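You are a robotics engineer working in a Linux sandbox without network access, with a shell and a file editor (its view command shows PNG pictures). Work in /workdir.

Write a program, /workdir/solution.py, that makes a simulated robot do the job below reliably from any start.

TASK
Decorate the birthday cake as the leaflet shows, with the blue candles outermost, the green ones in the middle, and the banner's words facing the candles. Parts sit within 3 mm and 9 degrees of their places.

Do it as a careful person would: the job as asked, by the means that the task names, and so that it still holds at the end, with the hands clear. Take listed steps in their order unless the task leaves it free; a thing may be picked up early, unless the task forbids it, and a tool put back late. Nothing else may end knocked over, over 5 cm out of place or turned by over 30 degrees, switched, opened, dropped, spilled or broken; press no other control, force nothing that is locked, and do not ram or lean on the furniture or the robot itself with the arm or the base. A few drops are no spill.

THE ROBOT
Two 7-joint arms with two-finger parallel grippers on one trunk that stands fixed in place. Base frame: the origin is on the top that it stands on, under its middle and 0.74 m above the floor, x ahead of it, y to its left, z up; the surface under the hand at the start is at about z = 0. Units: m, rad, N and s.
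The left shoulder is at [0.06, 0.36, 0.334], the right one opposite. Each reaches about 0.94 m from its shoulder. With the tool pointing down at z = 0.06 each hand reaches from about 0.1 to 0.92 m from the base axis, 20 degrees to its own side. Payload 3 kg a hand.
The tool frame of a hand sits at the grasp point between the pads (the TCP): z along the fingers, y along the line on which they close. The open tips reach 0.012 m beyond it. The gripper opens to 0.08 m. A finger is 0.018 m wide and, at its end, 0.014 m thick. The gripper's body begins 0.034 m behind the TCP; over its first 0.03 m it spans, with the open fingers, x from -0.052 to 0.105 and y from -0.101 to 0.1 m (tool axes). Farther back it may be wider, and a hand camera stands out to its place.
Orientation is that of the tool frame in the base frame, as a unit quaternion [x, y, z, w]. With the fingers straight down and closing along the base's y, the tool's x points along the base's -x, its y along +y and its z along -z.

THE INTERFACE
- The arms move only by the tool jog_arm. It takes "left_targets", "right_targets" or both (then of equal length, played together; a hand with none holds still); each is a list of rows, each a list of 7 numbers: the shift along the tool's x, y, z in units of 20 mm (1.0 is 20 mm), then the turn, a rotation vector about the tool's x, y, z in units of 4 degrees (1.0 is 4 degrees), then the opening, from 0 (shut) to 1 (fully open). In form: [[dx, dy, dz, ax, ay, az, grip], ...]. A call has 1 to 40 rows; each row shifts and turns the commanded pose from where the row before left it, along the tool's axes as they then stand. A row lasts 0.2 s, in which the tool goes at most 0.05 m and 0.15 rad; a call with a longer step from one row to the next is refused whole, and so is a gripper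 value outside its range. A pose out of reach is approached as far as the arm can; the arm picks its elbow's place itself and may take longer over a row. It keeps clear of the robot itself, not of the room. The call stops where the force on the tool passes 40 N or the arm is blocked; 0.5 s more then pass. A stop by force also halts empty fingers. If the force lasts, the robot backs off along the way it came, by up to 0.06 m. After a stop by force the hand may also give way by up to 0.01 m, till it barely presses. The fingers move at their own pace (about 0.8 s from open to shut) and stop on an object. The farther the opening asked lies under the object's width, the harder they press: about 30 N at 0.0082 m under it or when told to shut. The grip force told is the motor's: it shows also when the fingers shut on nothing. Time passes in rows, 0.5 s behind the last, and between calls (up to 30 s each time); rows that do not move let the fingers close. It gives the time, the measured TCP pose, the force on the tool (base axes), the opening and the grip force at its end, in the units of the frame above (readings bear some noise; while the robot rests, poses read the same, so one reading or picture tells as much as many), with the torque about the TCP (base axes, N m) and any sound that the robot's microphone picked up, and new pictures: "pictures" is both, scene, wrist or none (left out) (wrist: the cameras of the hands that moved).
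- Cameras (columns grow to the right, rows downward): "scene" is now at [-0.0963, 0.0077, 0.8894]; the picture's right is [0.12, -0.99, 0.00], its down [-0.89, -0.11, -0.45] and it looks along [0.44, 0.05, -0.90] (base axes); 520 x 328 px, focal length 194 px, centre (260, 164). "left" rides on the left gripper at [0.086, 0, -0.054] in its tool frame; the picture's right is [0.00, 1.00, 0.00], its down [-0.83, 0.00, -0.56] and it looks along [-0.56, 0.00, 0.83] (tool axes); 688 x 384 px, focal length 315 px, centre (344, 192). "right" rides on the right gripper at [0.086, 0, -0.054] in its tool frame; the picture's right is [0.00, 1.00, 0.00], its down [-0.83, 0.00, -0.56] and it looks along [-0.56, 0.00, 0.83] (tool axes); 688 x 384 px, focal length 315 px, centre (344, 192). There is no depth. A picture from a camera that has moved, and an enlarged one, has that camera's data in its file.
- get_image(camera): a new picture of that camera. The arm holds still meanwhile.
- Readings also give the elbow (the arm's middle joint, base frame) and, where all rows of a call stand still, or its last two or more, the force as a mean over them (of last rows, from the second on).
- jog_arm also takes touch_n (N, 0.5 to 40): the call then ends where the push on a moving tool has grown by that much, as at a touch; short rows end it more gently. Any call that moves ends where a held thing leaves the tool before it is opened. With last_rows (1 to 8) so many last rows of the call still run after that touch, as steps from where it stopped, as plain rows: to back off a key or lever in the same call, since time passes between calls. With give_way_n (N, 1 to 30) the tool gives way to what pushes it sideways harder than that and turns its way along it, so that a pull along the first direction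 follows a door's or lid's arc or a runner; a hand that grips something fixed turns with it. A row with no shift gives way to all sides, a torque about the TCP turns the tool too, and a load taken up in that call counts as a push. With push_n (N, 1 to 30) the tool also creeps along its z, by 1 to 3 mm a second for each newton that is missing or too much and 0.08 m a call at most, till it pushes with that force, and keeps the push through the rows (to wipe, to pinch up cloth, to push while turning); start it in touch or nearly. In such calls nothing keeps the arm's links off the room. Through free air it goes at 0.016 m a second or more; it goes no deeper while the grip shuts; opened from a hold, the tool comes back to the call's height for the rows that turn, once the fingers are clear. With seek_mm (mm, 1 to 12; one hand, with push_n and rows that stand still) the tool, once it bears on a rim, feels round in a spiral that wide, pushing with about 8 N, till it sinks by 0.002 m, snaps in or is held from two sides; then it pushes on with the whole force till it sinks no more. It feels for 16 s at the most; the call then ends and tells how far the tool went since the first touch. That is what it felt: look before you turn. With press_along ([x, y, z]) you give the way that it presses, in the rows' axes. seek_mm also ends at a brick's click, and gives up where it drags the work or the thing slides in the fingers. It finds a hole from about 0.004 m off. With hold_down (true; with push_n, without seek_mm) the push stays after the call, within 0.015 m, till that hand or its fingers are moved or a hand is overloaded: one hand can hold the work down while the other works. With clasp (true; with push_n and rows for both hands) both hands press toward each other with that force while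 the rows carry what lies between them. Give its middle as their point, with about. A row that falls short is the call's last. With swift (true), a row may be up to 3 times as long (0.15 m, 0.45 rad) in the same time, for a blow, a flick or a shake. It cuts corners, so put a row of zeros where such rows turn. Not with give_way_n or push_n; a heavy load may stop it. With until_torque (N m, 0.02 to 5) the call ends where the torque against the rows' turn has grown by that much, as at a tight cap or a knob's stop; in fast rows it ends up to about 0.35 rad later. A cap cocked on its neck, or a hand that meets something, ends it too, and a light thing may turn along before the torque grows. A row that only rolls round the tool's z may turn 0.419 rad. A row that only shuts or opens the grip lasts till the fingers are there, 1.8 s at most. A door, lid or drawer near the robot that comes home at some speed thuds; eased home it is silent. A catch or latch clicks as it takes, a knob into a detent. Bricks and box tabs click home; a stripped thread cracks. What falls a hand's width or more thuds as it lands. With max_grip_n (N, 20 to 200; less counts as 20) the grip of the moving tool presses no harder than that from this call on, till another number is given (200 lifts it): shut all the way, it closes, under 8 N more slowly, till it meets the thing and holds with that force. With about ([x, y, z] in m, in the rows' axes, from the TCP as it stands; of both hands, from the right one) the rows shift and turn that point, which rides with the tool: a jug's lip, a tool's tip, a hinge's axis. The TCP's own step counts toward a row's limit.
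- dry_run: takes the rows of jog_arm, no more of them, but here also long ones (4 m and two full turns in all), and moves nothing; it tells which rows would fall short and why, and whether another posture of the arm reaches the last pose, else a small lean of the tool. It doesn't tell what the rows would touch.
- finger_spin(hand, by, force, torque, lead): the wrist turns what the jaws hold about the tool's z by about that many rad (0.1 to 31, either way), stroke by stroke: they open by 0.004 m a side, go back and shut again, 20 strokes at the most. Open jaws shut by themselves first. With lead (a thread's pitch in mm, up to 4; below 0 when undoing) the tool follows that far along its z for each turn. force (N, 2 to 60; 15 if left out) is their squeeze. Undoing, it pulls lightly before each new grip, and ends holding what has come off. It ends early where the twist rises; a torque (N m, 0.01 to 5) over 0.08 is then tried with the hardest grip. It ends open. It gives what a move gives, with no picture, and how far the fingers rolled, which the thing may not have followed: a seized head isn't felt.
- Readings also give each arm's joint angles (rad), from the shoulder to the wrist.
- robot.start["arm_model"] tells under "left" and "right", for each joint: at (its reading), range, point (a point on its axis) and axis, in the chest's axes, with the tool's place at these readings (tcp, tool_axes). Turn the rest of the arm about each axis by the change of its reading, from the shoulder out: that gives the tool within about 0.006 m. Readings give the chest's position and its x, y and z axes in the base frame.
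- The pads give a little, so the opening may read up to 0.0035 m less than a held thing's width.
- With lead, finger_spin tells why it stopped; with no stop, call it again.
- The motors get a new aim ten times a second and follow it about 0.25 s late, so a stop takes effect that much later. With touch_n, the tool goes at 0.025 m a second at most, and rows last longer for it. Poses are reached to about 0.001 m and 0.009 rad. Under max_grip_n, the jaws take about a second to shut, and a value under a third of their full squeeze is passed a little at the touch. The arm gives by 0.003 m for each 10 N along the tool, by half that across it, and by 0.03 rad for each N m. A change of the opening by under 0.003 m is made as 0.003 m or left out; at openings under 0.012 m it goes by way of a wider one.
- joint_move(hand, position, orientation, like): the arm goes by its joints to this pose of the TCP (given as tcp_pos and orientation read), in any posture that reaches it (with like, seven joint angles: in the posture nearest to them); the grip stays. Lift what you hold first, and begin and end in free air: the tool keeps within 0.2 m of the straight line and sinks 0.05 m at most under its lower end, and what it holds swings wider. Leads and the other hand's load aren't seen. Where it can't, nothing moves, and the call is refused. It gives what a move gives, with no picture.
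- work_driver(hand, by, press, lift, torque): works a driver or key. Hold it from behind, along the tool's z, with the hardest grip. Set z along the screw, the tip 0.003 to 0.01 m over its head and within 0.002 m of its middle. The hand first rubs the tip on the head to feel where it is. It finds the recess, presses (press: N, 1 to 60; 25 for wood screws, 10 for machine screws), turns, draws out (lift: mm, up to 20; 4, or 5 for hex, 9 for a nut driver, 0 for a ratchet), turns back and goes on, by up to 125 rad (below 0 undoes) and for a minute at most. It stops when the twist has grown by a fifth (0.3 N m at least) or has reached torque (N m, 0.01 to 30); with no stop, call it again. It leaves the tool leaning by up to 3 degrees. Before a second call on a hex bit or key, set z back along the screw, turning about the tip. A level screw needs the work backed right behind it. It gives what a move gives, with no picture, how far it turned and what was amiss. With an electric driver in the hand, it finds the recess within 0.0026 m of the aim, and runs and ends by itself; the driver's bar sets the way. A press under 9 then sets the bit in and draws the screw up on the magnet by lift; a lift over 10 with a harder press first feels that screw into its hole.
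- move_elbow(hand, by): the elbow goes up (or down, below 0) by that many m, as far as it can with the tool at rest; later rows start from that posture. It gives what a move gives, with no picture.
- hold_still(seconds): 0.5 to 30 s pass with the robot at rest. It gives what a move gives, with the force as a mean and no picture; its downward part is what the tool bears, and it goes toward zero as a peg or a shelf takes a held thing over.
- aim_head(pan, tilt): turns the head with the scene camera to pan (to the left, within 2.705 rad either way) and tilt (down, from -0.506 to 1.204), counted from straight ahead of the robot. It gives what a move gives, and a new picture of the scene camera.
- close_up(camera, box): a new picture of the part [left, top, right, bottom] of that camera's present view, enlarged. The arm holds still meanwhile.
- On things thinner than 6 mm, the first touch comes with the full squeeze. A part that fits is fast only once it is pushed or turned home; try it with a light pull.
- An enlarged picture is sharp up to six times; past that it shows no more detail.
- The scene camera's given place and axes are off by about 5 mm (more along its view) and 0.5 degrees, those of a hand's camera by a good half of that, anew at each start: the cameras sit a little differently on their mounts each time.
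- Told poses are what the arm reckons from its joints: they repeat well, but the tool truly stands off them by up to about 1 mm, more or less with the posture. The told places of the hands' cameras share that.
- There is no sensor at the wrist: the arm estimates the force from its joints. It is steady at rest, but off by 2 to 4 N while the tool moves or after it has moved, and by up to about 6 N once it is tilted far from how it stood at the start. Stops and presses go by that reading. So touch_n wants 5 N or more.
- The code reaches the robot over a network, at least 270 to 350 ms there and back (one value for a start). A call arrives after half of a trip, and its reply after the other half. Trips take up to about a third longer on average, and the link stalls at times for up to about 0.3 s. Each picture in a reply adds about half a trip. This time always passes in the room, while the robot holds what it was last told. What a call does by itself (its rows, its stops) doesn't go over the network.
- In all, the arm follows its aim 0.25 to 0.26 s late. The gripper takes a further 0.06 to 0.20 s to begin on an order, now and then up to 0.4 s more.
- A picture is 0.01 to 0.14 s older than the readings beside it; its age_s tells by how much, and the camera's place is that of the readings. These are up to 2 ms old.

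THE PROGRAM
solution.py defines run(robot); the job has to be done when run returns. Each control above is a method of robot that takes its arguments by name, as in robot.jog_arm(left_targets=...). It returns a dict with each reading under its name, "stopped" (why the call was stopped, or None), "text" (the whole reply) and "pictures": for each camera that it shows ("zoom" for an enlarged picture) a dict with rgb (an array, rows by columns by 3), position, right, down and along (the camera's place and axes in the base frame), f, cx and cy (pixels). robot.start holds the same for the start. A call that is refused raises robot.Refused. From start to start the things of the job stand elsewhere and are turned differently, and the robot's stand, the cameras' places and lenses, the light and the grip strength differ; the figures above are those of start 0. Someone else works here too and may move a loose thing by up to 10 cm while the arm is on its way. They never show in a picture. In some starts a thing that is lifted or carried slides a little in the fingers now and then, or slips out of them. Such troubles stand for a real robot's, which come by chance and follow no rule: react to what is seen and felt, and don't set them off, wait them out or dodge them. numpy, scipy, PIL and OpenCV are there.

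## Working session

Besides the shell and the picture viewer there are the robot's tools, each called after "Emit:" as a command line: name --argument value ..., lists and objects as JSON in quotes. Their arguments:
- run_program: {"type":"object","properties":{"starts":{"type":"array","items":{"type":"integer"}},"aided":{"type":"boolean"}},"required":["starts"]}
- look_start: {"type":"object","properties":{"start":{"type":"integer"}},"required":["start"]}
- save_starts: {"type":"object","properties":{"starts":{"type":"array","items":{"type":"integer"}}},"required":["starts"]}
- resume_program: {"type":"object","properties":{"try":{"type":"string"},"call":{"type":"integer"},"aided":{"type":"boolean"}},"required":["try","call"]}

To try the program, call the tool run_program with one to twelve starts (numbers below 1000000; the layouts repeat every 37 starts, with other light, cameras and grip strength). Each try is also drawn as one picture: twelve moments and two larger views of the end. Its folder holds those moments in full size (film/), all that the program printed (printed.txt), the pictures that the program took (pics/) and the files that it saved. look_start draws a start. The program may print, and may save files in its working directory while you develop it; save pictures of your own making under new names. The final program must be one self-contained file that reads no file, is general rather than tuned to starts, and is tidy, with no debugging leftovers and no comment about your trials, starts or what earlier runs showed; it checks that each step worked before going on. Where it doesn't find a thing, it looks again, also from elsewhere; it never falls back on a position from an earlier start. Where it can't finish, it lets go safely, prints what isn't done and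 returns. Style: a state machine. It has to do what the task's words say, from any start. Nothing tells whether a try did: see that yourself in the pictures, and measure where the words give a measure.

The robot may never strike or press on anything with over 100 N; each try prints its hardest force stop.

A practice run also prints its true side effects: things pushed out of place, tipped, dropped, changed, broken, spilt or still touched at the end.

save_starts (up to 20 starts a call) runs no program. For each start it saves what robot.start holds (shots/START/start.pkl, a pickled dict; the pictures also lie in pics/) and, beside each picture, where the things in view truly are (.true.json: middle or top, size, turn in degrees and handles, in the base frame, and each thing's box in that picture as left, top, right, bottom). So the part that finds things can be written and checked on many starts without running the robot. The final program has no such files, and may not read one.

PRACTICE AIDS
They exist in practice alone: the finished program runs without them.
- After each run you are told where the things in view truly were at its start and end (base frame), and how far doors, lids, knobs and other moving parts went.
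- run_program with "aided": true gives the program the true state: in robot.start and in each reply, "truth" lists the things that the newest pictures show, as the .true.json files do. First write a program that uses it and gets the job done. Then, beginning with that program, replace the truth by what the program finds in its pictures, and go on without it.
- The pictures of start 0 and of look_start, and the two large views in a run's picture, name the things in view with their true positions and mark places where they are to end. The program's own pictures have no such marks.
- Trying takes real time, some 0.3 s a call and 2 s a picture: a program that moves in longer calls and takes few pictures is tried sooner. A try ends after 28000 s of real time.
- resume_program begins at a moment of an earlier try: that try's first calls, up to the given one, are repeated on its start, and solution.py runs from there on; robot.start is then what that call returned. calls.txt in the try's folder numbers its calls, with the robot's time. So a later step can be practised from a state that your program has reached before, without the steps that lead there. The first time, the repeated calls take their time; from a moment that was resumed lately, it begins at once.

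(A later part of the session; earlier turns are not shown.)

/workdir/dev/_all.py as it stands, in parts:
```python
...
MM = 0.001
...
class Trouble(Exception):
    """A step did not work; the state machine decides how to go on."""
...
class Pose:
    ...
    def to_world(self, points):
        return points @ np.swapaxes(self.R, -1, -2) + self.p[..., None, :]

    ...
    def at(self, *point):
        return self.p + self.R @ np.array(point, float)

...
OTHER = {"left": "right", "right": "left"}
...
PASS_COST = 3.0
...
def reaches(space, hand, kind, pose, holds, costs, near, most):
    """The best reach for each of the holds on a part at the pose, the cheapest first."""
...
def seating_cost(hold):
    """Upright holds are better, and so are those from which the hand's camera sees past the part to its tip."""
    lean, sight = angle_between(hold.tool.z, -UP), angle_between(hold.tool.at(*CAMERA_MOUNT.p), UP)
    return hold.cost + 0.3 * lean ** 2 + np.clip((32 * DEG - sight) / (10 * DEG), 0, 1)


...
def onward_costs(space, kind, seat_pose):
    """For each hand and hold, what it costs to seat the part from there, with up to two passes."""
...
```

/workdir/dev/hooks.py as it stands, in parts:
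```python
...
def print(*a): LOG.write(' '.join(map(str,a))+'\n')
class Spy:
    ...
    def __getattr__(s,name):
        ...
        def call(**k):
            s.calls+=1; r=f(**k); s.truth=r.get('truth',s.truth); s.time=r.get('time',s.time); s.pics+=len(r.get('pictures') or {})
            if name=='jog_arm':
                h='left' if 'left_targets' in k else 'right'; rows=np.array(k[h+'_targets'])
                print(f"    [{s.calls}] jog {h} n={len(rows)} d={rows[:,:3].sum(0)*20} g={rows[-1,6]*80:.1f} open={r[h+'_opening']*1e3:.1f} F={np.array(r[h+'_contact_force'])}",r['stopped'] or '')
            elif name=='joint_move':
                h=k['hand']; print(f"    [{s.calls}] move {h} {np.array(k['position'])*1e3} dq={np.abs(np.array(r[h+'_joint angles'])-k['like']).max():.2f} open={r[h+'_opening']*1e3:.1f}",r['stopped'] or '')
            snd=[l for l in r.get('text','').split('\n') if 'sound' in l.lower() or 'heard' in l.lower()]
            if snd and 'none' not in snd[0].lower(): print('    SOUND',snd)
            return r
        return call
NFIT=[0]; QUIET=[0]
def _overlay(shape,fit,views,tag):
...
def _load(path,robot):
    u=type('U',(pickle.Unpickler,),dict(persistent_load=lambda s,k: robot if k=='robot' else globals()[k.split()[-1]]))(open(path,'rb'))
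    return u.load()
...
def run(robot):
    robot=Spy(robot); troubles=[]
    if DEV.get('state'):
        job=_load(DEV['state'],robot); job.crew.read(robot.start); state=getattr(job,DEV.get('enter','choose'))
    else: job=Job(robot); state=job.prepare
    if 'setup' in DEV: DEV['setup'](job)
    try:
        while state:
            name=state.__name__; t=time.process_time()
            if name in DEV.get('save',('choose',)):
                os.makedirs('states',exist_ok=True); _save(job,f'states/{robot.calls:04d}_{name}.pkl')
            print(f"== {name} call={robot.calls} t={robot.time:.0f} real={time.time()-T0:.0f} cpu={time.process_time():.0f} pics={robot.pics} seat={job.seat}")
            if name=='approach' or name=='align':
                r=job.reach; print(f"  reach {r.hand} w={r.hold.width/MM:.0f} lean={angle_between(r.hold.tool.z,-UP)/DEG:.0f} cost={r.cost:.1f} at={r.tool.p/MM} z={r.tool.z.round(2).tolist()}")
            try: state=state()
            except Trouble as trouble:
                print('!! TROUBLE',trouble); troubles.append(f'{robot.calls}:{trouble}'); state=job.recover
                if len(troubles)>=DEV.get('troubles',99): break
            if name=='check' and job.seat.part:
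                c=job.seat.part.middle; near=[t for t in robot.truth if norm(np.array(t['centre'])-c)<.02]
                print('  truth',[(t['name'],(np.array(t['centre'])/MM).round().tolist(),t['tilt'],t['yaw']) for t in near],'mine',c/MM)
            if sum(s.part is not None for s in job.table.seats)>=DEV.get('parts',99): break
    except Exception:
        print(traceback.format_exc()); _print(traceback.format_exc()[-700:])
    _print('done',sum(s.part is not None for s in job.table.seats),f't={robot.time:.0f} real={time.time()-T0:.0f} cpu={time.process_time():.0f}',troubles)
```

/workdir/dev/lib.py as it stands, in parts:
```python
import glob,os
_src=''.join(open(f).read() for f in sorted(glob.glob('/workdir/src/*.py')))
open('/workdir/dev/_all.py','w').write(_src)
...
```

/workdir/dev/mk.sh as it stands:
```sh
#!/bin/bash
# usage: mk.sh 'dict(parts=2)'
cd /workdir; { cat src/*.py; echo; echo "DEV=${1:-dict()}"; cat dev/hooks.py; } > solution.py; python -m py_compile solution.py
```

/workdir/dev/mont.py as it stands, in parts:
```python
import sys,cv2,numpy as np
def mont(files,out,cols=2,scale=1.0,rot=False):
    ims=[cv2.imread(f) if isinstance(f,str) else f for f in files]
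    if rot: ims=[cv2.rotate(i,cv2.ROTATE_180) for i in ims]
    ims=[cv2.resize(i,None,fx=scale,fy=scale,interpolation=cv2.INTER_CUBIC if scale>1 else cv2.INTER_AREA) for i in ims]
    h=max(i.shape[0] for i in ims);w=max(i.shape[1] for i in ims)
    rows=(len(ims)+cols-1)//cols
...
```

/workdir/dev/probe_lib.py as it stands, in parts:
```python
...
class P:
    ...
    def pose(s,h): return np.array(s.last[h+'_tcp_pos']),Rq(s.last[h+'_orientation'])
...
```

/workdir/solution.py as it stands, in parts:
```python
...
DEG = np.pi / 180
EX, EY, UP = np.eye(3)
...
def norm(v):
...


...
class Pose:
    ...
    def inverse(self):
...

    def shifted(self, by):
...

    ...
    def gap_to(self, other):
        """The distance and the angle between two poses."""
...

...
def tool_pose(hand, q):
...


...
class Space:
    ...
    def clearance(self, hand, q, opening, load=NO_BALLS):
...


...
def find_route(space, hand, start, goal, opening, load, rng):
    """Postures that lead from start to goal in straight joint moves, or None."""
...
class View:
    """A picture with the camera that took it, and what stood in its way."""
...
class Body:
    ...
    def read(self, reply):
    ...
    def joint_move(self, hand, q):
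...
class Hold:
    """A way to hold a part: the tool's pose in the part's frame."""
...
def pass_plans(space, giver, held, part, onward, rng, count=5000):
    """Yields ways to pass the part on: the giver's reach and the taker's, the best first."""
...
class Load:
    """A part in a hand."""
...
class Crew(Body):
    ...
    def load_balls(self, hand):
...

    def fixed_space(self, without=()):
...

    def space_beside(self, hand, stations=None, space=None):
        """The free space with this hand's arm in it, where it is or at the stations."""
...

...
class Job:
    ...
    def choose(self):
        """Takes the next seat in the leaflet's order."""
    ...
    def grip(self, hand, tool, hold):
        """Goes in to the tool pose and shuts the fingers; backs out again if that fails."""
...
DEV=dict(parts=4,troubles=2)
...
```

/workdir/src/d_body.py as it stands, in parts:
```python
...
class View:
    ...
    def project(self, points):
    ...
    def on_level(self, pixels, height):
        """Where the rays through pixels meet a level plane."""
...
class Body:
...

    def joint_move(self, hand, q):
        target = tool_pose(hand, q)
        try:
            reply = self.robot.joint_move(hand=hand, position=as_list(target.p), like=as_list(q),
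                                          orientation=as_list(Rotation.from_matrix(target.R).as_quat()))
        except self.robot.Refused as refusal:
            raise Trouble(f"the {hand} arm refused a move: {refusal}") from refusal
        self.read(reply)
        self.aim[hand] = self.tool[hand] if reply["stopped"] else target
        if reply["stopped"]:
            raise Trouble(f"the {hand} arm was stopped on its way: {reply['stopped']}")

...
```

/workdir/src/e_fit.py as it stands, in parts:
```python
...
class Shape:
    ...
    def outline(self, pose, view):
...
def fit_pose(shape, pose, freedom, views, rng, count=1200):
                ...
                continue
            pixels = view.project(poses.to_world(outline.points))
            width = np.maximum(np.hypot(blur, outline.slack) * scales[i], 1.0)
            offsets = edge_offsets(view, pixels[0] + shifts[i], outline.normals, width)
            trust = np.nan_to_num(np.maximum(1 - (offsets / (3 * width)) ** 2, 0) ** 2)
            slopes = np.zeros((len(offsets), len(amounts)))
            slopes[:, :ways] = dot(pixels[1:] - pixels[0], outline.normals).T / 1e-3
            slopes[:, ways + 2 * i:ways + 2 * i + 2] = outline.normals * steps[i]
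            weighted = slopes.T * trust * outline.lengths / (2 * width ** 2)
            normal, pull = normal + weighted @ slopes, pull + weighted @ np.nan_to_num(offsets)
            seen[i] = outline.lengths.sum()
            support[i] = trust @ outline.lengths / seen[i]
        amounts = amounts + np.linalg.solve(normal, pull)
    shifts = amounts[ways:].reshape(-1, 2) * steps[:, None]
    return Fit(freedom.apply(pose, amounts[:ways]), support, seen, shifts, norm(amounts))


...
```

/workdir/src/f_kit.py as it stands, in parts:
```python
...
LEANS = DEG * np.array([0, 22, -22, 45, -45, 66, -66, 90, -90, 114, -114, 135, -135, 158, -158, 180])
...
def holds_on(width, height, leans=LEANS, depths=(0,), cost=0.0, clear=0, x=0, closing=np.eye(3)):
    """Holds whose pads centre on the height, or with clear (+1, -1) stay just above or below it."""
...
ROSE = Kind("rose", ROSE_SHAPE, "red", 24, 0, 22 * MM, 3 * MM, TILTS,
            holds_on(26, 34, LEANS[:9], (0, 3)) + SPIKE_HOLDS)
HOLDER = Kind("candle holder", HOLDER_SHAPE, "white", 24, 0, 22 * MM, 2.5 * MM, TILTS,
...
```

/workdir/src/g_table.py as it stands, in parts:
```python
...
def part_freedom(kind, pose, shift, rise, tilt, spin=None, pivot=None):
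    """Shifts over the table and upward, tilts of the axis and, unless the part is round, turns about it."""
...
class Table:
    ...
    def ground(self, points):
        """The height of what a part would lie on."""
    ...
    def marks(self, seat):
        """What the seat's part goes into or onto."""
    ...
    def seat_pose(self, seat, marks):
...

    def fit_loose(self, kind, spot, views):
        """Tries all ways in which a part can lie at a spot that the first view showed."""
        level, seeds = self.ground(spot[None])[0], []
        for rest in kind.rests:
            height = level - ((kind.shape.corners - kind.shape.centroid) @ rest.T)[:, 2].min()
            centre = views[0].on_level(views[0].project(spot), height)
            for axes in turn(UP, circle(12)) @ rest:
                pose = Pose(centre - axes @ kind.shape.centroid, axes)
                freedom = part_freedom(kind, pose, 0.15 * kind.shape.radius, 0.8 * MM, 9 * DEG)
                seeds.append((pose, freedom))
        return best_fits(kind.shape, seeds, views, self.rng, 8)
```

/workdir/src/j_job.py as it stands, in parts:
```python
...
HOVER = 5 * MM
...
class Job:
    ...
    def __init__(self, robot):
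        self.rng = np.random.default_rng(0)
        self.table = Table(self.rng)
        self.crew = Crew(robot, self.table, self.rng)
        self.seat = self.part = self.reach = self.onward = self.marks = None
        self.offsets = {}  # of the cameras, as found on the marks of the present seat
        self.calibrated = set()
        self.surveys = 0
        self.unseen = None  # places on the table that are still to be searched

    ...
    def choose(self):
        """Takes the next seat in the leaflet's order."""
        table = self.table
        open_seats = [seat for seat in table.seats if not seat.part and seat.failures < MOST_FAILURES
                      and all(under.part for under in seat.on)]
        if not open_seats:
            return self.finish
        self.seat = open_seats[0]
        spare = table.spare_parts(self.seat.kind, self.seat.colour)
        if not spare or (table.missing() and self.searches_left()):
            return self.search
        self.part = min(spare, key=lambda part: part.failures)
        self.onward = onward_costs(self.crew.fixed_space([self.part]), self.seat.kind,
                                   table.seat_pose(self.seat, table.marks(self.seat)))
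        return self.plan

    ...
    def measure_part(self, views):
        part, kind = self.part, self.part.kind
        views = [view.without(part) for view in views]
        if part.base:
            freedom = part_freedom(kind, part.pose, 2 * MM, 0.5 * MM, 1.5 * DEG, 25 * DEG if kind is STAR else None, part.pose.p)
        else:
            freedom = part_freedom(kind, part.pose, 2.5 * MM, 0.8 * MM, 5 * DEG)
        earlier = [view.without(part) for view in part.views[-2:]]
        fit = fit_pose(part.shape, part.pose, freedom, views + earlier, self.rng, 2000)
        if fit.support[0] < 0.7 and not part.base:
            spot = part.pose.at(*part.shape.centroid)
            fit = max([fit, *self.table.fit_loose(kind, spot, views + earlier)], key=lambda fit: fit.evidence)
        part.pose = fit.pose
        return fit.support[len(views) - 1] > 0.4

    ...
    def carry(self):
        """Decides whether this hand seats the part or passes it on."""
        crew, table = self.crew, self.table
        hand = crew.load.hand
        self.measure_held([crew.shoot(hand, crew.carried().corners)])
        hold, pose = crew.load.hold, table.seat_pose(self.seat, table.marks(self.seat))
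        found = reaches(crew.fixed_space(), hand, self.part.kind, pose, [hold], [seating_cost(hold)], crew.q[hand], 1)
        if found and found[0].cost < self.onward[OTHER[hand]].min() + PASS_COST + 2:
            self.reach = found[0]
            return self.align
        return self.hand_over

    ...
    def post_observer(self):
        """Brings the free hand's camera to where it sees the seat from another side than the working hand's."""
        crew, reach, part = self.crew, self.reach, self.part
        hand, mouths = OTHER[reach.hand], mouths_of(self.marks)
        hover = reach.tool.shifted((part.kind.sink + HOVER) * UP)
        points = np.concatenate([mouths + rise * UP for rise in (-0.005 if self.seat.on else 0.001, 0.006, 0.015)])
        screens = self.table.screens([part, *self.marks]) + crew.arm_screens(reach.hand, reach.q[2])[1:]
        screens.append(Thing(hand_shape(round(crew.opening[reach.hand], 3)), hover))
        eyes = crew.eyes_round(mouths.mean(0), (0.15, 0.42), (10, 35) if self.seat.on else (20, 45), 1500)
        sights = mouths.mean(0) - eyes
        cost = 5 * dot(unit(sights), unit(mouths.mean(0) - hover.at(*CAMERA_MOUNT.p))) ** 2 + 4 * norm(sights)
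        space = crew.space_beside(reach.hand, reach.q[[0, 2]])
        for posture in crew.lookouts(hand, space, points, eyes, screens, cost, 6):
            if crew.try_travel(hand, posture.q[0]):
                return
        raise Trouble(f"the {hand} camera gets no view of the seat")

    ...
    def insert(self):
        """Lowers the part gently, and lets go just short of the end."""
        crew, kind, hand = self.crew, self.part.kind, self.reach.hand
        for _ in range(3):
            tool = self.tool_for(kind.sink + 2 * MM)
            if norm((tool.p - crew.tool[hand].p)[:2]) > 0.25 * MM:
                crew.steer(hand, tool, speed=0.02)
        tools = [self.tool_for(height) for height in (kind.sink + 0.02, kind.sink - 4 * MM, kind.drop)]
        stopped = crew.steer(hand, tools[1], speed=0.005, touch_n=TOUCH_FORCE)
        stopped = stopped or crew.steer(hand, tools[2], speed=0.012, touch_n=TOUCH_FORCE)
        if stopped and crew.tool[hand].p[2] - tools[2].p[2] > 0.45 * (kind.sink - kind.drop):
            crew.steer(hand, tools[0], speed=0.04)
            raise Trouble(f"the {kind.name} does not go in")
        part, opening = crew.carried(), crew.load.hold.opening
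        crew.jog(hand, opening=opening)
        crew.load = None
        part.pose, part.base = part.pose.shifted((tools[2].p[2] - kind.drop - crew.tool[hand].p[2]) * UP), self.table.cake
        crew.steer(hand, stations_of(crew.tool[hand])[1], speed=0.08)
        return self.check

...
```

```bash
cd /workdir; python - <<'E'
p='/workdir/dev/hooks.py'; s=open(p).read()
s=s.replace("            s.calls+=1; r=f(**k);","""            try: r=f(**k)
            except s.Refused as e:
                print('    REFUSED',name,e,np.round(k.get('like',[]),3).tolist(),'from',{h:q.round(3).tolist() for h,q in JOB[0].crew.q.items()}); raise
            s.calls+=1;""")
s=s.replace("NFIT=[0];","JOB=[0]; NFIT=[0];").replace("    if 'setup' in DEV:","    JOB[0]=job\n    if 'setup' in DEV:")
open(p,'w').write(s)
E
cat > dev/st.py <<'E'
exec(open('/workdir/dev/lib.py').read())
View.__getstate__=lambda s:s.__dict__
def load(path):
    u=type('U',(pickle.Unpickler,),dict(persistent_load=lambda s,k: None if k=='robot' else globals()[k.split()[-1]]))(open(path,'rb'))
    return u.load()
E
cat > dev/p6.py <<'E'
def run(robot):
    robot=Spy(robot); job=_load('/workdir/runs/009_start3/states/0023_choose.pkl',robot); JOB[0]=job; _print('loaded')
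    c=job.crew; c.read(robot.start); c.aim=dict(c.tool); c.grip['left']=0
    job.choose(); part=job.part; c.load=Load('left',part,Hold(part.pose.shifted(.08*UP).inverse()@c.tool['left'],.004,0))
    h='left'; q0=c.q[h].copy(); n=0
    for give,take in pass_plans(c.fixed_space(),h,c.load.hold,part,job.onward['right'],job.rng):
        n+=1
        if n>8: break
        r=find_route(c.space_beside('right'),h,c.q[h],give.q[0],.003,c.load_balls(h),job.rng)
        if not r: continue
        for q in r+r[-2::-1]+[q0]:
            a=c.q[h].copy(); P=tool_pose(h,np.linspace(a,q,40)).p; ch=np.linspace(P[0],P[-1],40)
            msg=f"from {a.round(2).tolist()} to {q.round(2).tolist()} dev={norm(P-ch).max():.3f} sink={ch[:,2].min()-P[:,2].min():.3f}"
            try: c.joint_move(h,q); _print('ok ',msg)
            except Trouble as e: _print('REF',msg); break
E
ls runs/009_start3/states; dev/mk.sh; cat dev/p6.py >> solution.py
```

```text
0023_choose.pkl
```

Emit:
resume_program --try "009_start3" --call 33

```text
start 3: the program ran to its end; ended at 76 s after 1 calls; force stops 0; side effects: ck rose0 is still touched; picture: runs/010_start3/film.png
truly, at the start (base frame, m): birthday cake middle [0.302, 0.108, 0.047], turned 95.0 degrees; sugar rose middle [0.229, 0.314, 0.02], turned -104.0 degrees; candle holder middle [0.59, 0.365, 0.008], turned 14.0 degrees; candle holder middle [0.62, 0.275, 0.012], turned -23.0 degrees; striped banner post middle [0.425, -0.155, 0.081], turned -76.0 degrees; striped banner post middle [0.46, -0.302, 0.081], turned -76.0 degrees; birthday banner middle [0.402, -0.239, 0.038], turned -76.0 degrees; gold star middle [0.438, -0.202, 0.048], turned -76.0 degrees; gold star middle [0.451, -0.256, 0.048], turned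 -76.0 degrees; candle stand middle [0.377, -0.246, 0.026], turned -76.0 degrees; cake leaflet middle [0.629, 0.016, 0.133], turned -90.0 degrees
truly, at the end (base frame, m): birthday cake middle [0.302, 0.108, 0.047], turned 95.0 degrees; sugar rose middle [0.391, 0.484, 0.1], turned 90.0 degrees; sugar rose middle [0.229, 0.314, 0.02], turned -104.0 degrees; candle holder middle [0.59, 0.365, 0.008], turned 14.0 degrees; candle holder middle [0.62, 0.275, 0.012], turned -23.0 degrees; candle holder middle [0.47, 0.124, 0.013], turned 105.0 degrees; blue candle middle [0.357, -0.25, 0.043], turned -76.0 degrees; yellow candle middle [0.3, -0.202, 0.043], turned -76.0 degrees; green candle middle [0.328, -0.319, 0.043], turned -76.0 degrees; green candle middle [0.343, -0.192, 0.043], turned -76.0 degrees; yellow candle middle [0.371, -0.309, 0.043], turned -76.0 degrees; blue candle middle [0.314, -0.261, 0.043], turned -76.0 degrees; striped banner post middle [0.425, -0.155, 0.081], turned -76.0 degrees; striped banner post middle [0.46, -0.302, 0.081], turned -76.0 degrees; birthday banner middle [0.402, -0.239, 0.038], turned -76.0 degrees; gold star middle [0.438, -0.202, 0.048], turned -76.0 degrees
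loaded
REF from [0.84, 0.23, -1.1, 2.57, 0.13, 0.9, 1.78] to [0.25, 0.16, 0.17, 2.12, 1.15, 1.2, -0.32] dev=0.073 sink=0.000
```

```bash
cd /workdir; cat > dev/p6.py <<'E'
def run(robot):
    robot=Spy(robot); job=_load('/workdir/runs/009_start3/states/0023_choose.pkl',robot); JOB[0]=job
    c=job.crew; c.read(robot.start); c.aim=dict(c.tool); c.grip['left']=0
    job.choose(); part=job.part; c.load=Load('left',part,Hold(part.pose.shifted(.08*UP).inverse()@c.tool['left'],.004,0))
    h='left'; q0=c.q[h].copy(); g=np.array([0.25, 0.16, 0.17, 2.12, 1.15, 1.2, -0.32]); sp=c.space_beside('right')
    def go(q,tag):
        T=tool_pose(h,q); a=c.q[h]
        msg=f"{tag} to {q.round(2).tolist()} p={T.p.round(3).tolist()} z={T.z.round(2).tolist()} turn={T.gap_to(c.tool[h])[1]/DEG:.0f} gap={sp.clearance(h,np.linspace(a,q,20),.003).min():.3f}"
        try: c.joint_move(h,q); _print('ok ',msg,'dq',np.abs(c.q[h]-q).max().round(2)); return True
        except Trouble as e: _print('REF',msg)
    for s in (1,.8,.6,.4,.2):
        if go(q0+s*(g-q0),f's={s}'): break
    go(g,'rest')
    for s2 in np.arange(s+.2,1.01,.2): go(q0+s2*(g-q0),f'step {s2:.1f}')
    go(q0,'back')
E
dev/mk.sh; cat dev/p6.py >> solution.py
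```

```text
(no output)
```

Emit:
resume_program --try "009_start3" --call 33

```text
start 3: the program ran to its end; ended at 83 s after 5 calls; force stops 0; side effects: ck rose0 is still touched; picture: runs/011_start3/film.png
truly, at the start (base frame, m): birthday cake middle [0.302, 0.108, 0.047], turned 95.0 degrees; sugar rose middle [0.229, 0.314, 0.02], turned -104.0 degrees; candle holder middle [0.59, 0.365, 0.008], turned 14.0 degrees; candle holder middle [0.62, 0.275, 0.012], turned -23.0 degrees; striped banner post middle [0.425, -0.155, 0.081], turned -76.0 degrees; striped banner post middle [0.46, -0.302, 0.081], turned -76.0 degrees; birthday banner middle [0.402, -0.239, 0.038], turned -76.0 degrees; gold star middle [0.438, -0.202, 0.048], turned -76.0 degrees; gold star middle [0.451, -0.256, 0.048], turned -76.0 degrees; candle stand middle [0.377, -0.246, 0.026], turned -76.0 degrees; cake leaflet middle [0.629, 0.016, 0.133], turned -90.0 degrees
truly, at the end (base frame, m): birthday cake middle [0.302, 0.108, 0.047], turned 95.0 degrees; sugar rose middle [0.506, -0.012, 0.291], turned -13.0 degrees; sugar rose middle [0.229, 0.314, 0.02], turned -104.0 degrees; candle holder middle [0.456, 0.521, 0.013], turned -75.0 degrees; candle holder middle [0.18, 0.466, 0.012], turned 16.0 degrees; candle holder middle [0.47, 0.124, 0.013], turned 105.0 degrees; candle holder middle [0.338, 0.461, 0.013], turned 79.0 degrees; blue candle middle [0.357, -0.25, 0.043], turned -76.0 degrees; yellow candle middle [0.3, -0.202, 0.043], turned -76.0 degrees; green candle middle [0.328, -0.319, 0.043], turned -76.0 degrees; green candle middle [0.343, -0.192, 0.043], turned -76.0 degrees; yellow candle middle [0.371, -0.309, 0.043],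 turned -76.0 degrees; blue candle middle [0.314, -0.261, 0.043], turned -76.0 degrees; striped banner post middle [0.425, -0.155, 0.081], turned -76.0 degrees; striped banner post middle [0.46, -0.302, 0.081], turned -76.0 degrees; birthday banner middle [0.402, -0.239, 0.038], turned -76.0 degrees
REF s=1 to [0.25, 0.16, 0.17, 2.12, 1.15, 1.2, -0.32] p=[0.506, 0.0, 0.298] z=[-0.33, -0.8, -0.5] turn=146 gap=0.019
ok  s=0.8 to [0.37, 0.17, -0.08, 2.21, 0.95, 1.14, 0.1] p=[0.516, 0.1, 0.225] z=[-0.3, -0.67, -0.68] turn=116 gap=0.019 dq 0.01
ok  rest to [0.25, 0.16, 0.17, 2.12, 1.15, 1.2, -0.32] p=[0.506, 0.0, 0.298] z=[-0.33, -0.8, -0.5] turn=32 gap=0.040 dq 0.04
ok  step 1.0 to [0.25, 0.16, 0.17, 2.12, 1.15, 1.2, -0.32] p=[0.506, 0.0, 0.298] z=[-0.33, -0.8, -0.5] turn=0 gap=0.040 dq 0.04
REF back to [0.84, 0.23, -1.1, 2.57, 0.13, 0.9, 1.78] p=[0.398, 0.48, 0.111] z=[-0.42, -0.02, -0.91] turn=146 gap=0.019
```

```bash
cd /workdir; python - <<'E'
def sub(p,*pairs):
    p='/workdir/src/'+p; s=open(p).read()
    for a,b in zip(pairs[::2],pairs[1::2]):
        assert a in s,(p,a); s=s.replace(a,b)
    open(p,'w').write(s)
open('/workdir/dev/ed.py','w').write('''def sub(p,*pairs):
    p='/workdir/src/'+p if '/' not in p else '/workdir/'+p; s=open(p).read()
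    for a,b in zip(pairs[::2],pairs[1::2]):
        assert a in s,(p,a); s=s.replace(a,b)
    open(p,'w').write(s)
def between(p,a,b,new):
    p='/workdir/src/'+p if '/' not in p else '/workdir/'+p; s=open(p).read()
    i=s.index(a); j=s.index(b,i) if b else len(s); open(p,'w').write(s[:i]+new+s[j:])
''')
sub('d_body.py','''    def joint_move(self, hand, q):
''','''    def joint_move(self, hand, q, splits=3):
        """Goes straight to a posture; a move that is refused as a whole is made in pieces."""
''','''            raise Trouble(f"the {hand} arm refused a move: {refusal}") from refusal
''','''            if not splits:
                raise Trouble(f"the {hand} arm refused a move: {refusal}") from refusal
            for piece in ((self.q[hand] + q) / 2, q):
                self.joint_move(hand, piece, splits - 1)
            return
''')
sub('f_kit.py','holds_on(26, 34, LEANS[:9], (0, 3))','holds_on(28, 35, LEANS[:9])')
sub('e_fit.py','weighted = slopes.T * trust * outline.lengths / (2 * width ** 2)','weighted = slopes.T * trust * outline.lengths / ((2 + 12 * outline.slack / MM) * width ** 2)')
sub('g_table.py','''    def fit_loose(self''','''    def grounded(self, shape, pose, view):
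        """The pose, moved along the line of sight till the shape rests on what is under it."""
        centre = pose.at(*shape.centroid)
        height = centre[2] - pose.to_world(shape.corners)[:, 2].min() + self.ground(centre[None])[0]
        return pose.shifted(view.on_level(view.project(centre), height) - centre)

    def fit_loose(self''')
sub('j_job.py','''        else:
            freedom = part_freedom(kind, part.pose, 2.5 * MM, 0.8 * MM, 5 * DEG)
''','''        else:
            part.pose = self.table.grounded(part.shape, part.pose, (part.views + views)[-2])
            freedom = part_freedom(kind, part.pose, 2.5 * MM, 0.5 * MM, 5 * DEG)
''','''        self.onward = onward_costs(self.crew.fixed_space([self.part]), self.seat.kind,
                                   table.seat_pose(self.seat, table.marks(self.seat)))
''','''        pose = table.seat_pose(self.seat, table.marks(self.seat)).shifted(self.seat.kind.drop * UP)
        self.onward = onward_costs(self.crew.fixed_space([self.part]), self.seat.kind, pose)
''','''        found = reaches(crew.fixed_space(), hand, self.part.kind, pose, [hold], [seating_cost(hold)], crew.q[hand], 1)
        if found and found[0].cost < self.onward[OTHER[hand]].min() + PASS_COST + 2:
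            self.reach = found[0]
            return self.align
''','''        kind = self.part.kind
        for self.drop in kind.drop + kind.sink * np.array([0, 0.1, 0.2]):
            found = reaches(crew.fixed_space(), hand, kind, pose.shifted(self.drop * UP), [hold], [seating_cost(hold)],
                            crew.q[hand], 1)
            if found and found[0].cost < self.onward[OTHER[hand]].min() + PASS_COST + 1.5:
                self.reach = found[0]
                return self.align
''','(part.kind.sink + HOVER) * UP)\n        points','(part.kind.sink + HOVER - self.drop) * UP)\n        points',
'kind.sink - 4 * MM, kind.drop)]','kind.sink - 4 * MM, self.drop)]','0.45 * (kind.sink - kind.drop)','0.45 * (kind.sink - self.drop)','tools[2].p[2] - kind.drop -','tools[2].p[2] - self.drop -',
'self.onward = self.marks = None','self.onward = self.marks = self.drop = None')
E
dev/mk.sh 'dict(parts=5,troubles=3)'
```

```text
(no output)
```

Emit:
run_program --starts '[3,4]' --aided true

```text
start 3: the program ran to its end; ended at 245 s after 120 calls; force stops 0; side effects: none; picture: runs/012_start3/film.png
truly, at the start (base frame, m): birthday cake middle [0.302, 0.108, 0.047], turned 95.0 degrees; sugar rose middle [0.229, 0.314, 0.02], turned -104.0 degrees; candle holder middle [0.59, 0.365, 0.008], turned 14.0 degrees; candle holder middle [0.62, 0.275, 0.012], turned -23.0 degrees; striped banner post middle [0.425, -0.155, 0.081], turned -76.0 degrees; striped banner post middle [0.46, -0.302, 0.081], turned -76.0 degrees; birthday banner middle [0.402, -0.239, 0.038], turned -76.0 degrees; gold star middle [0.438, -0.202, 0.048], turned -76.0 degrees; gold star middle [0.451, -0.256, 0.048], turned -76.0 degrees; candle stand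 middle [0.377, -0.246, 0.026], turned -76.0 degrees; cake leaflet middle [0.629, 0.016, 0.133], turned -90.0 degrees
truly, at the end (base frame, m): birthday cake middle [0.302, 0.108, 0.047], turned 95.0 degrees; sugar rose middle [0.316, 0.109, 0.086], turned 100.0 degrees; sugar rose middle [0.576, 0.296, 0.021], turned -163.0 degrees; sugar rose middle [0.236, 0.308, 0.021], turned -39.0 degrees; candle holder middle [0.59, 0.365, 0.008], turned 14.0 degrees; candle holder middle [0.62, 0.275, 0.012], turned -23.0 degrees; candle holder middle [0.456, 0.521, 0.013], turned -75.0 degrees; candle holder middle [0.18, 0.466, 0.012], turned 16.0 degrees; candle holder middle [0.47, 0.124, 0.013], turned 105.0 degrees; candle holder middle [0.367, 0.467, 0.008], turned 166.0 degrees; rose stand middle [0.357, 0.355, 0.015], turned -90.0 degrees; candy cane middle [0.427, 0.61, 0.044], turned -90.0 degrees; candy cane middle [0.467, 0.611, 0.044], turned -90.0 degrees; gingerbread fence middle [0.382, 0.643, 0.03], turned -90.0 degrees; pointed tree cookie middle [0.512, 0.643, 0.054], turned -90.0 degrees; cake leaflet middle [0.629, 0.016, 0.133], turned -90.0 degrees
done 1 t=244 real=438 cpu=101 ['73:the right arm refused a move: it found no way there; nothing moved', '84:the rose has slipped out of the fingers', '112:the right arm refused a move: it found no way there; nothing moved']

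start 4: the program ran to its end; ended at 421 s after 229 calls; force stops 0; side effects: none; picture: runs/012_start4/film.png
truly, at the start (base frame, m): birthday cake middle [0.261, -0.261, 0.047], turned 0.0 degrees; sugar rose middle [0.489, -0.146, 0.021], turned 14.0 degrees; sugar rose middle [0.406, -0.099, 0.02], turned -21.0 degrees; sugar rose middle [0.501, -0.237, 0.021], turned 34.0 degrees; candle holder middle [0.333, -0.08, 0.012], turned -7.0 degrees; candle holder middle [0.399, -0.365, 0.008], turned -136.0 degrees; candle holder middle [0.514, 0.117, 0.013], turned 97.0 degrees; striped banner post middle [0.356, -0.473, 0.081], turned -96.0 degrees; striped banner post middle [0.339, -0.623, 0.081], turned -96.0 degrees; birthday banner middle [0.306, -0.544, 0.038], turned -96.0 degrees; gold star middle [0.353, -0.521, 0.048], turned -96.0 degrees; gold star middle [0.347, -0.577, 0.048], turned -96.0 degrees; cake leaflet middle [0.625, -0.265, 0.133], turned -88.0 degrees; candle stand middle [0.28, -0.541, 0.026], turned -96.0 degrees; rose stand middle [0.357, 0.055, 0.015], turned -90.0 degrees
truly, at the end (base frame, m): birthday cake middle [0.261, -0.261, 0.047], turned 0.0 degrees; sugar rose middle [0.227, -0.253, 0.086], turned -148.0 degrees; sugar rose middle [0.261, -0.275, 0.086], turned -139.0 degrees; sugar rose middle [0.295, -0.253, 0.086], turned 81.0 degrees; candle holder middle [0.333, -0.08, 0.012], turned -7.0 degrees; candle holder middle [0.214, -0.047, 0.013], turned 64.0 degrees; candle holder middle [0.514, 0.117, 0.013], turned 97.0 degrees; candle holder middle [0.09, 0.021, 0.013], turned 109.0 degrees; blue candle middle [0.26, -0.539, 0.043], turned -96.0 degrees; yellow candle middle [0.222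, -0.475, 0.043], turned -96.0 degrees; green candle middle [0.209, -0.594, 0.043], turned -96.0 degrees; green candle middle [0.267, -0.479, 0.043], turned -96.0 degrees; yellow candle middle [0.254, -0.599, 0.043], turned -96.0 degrees; blue candle middle [0.215, -0.534, 0.043], turned -96.0 degrees; striped banner post middle [0.202, -0.212, 0.122], turned 16.0 degrees; striped banner post middle [0.32, -0.213, 0.122], turned -60.0 degrees
done 5 t=420 real=814 cpu=125 []
```

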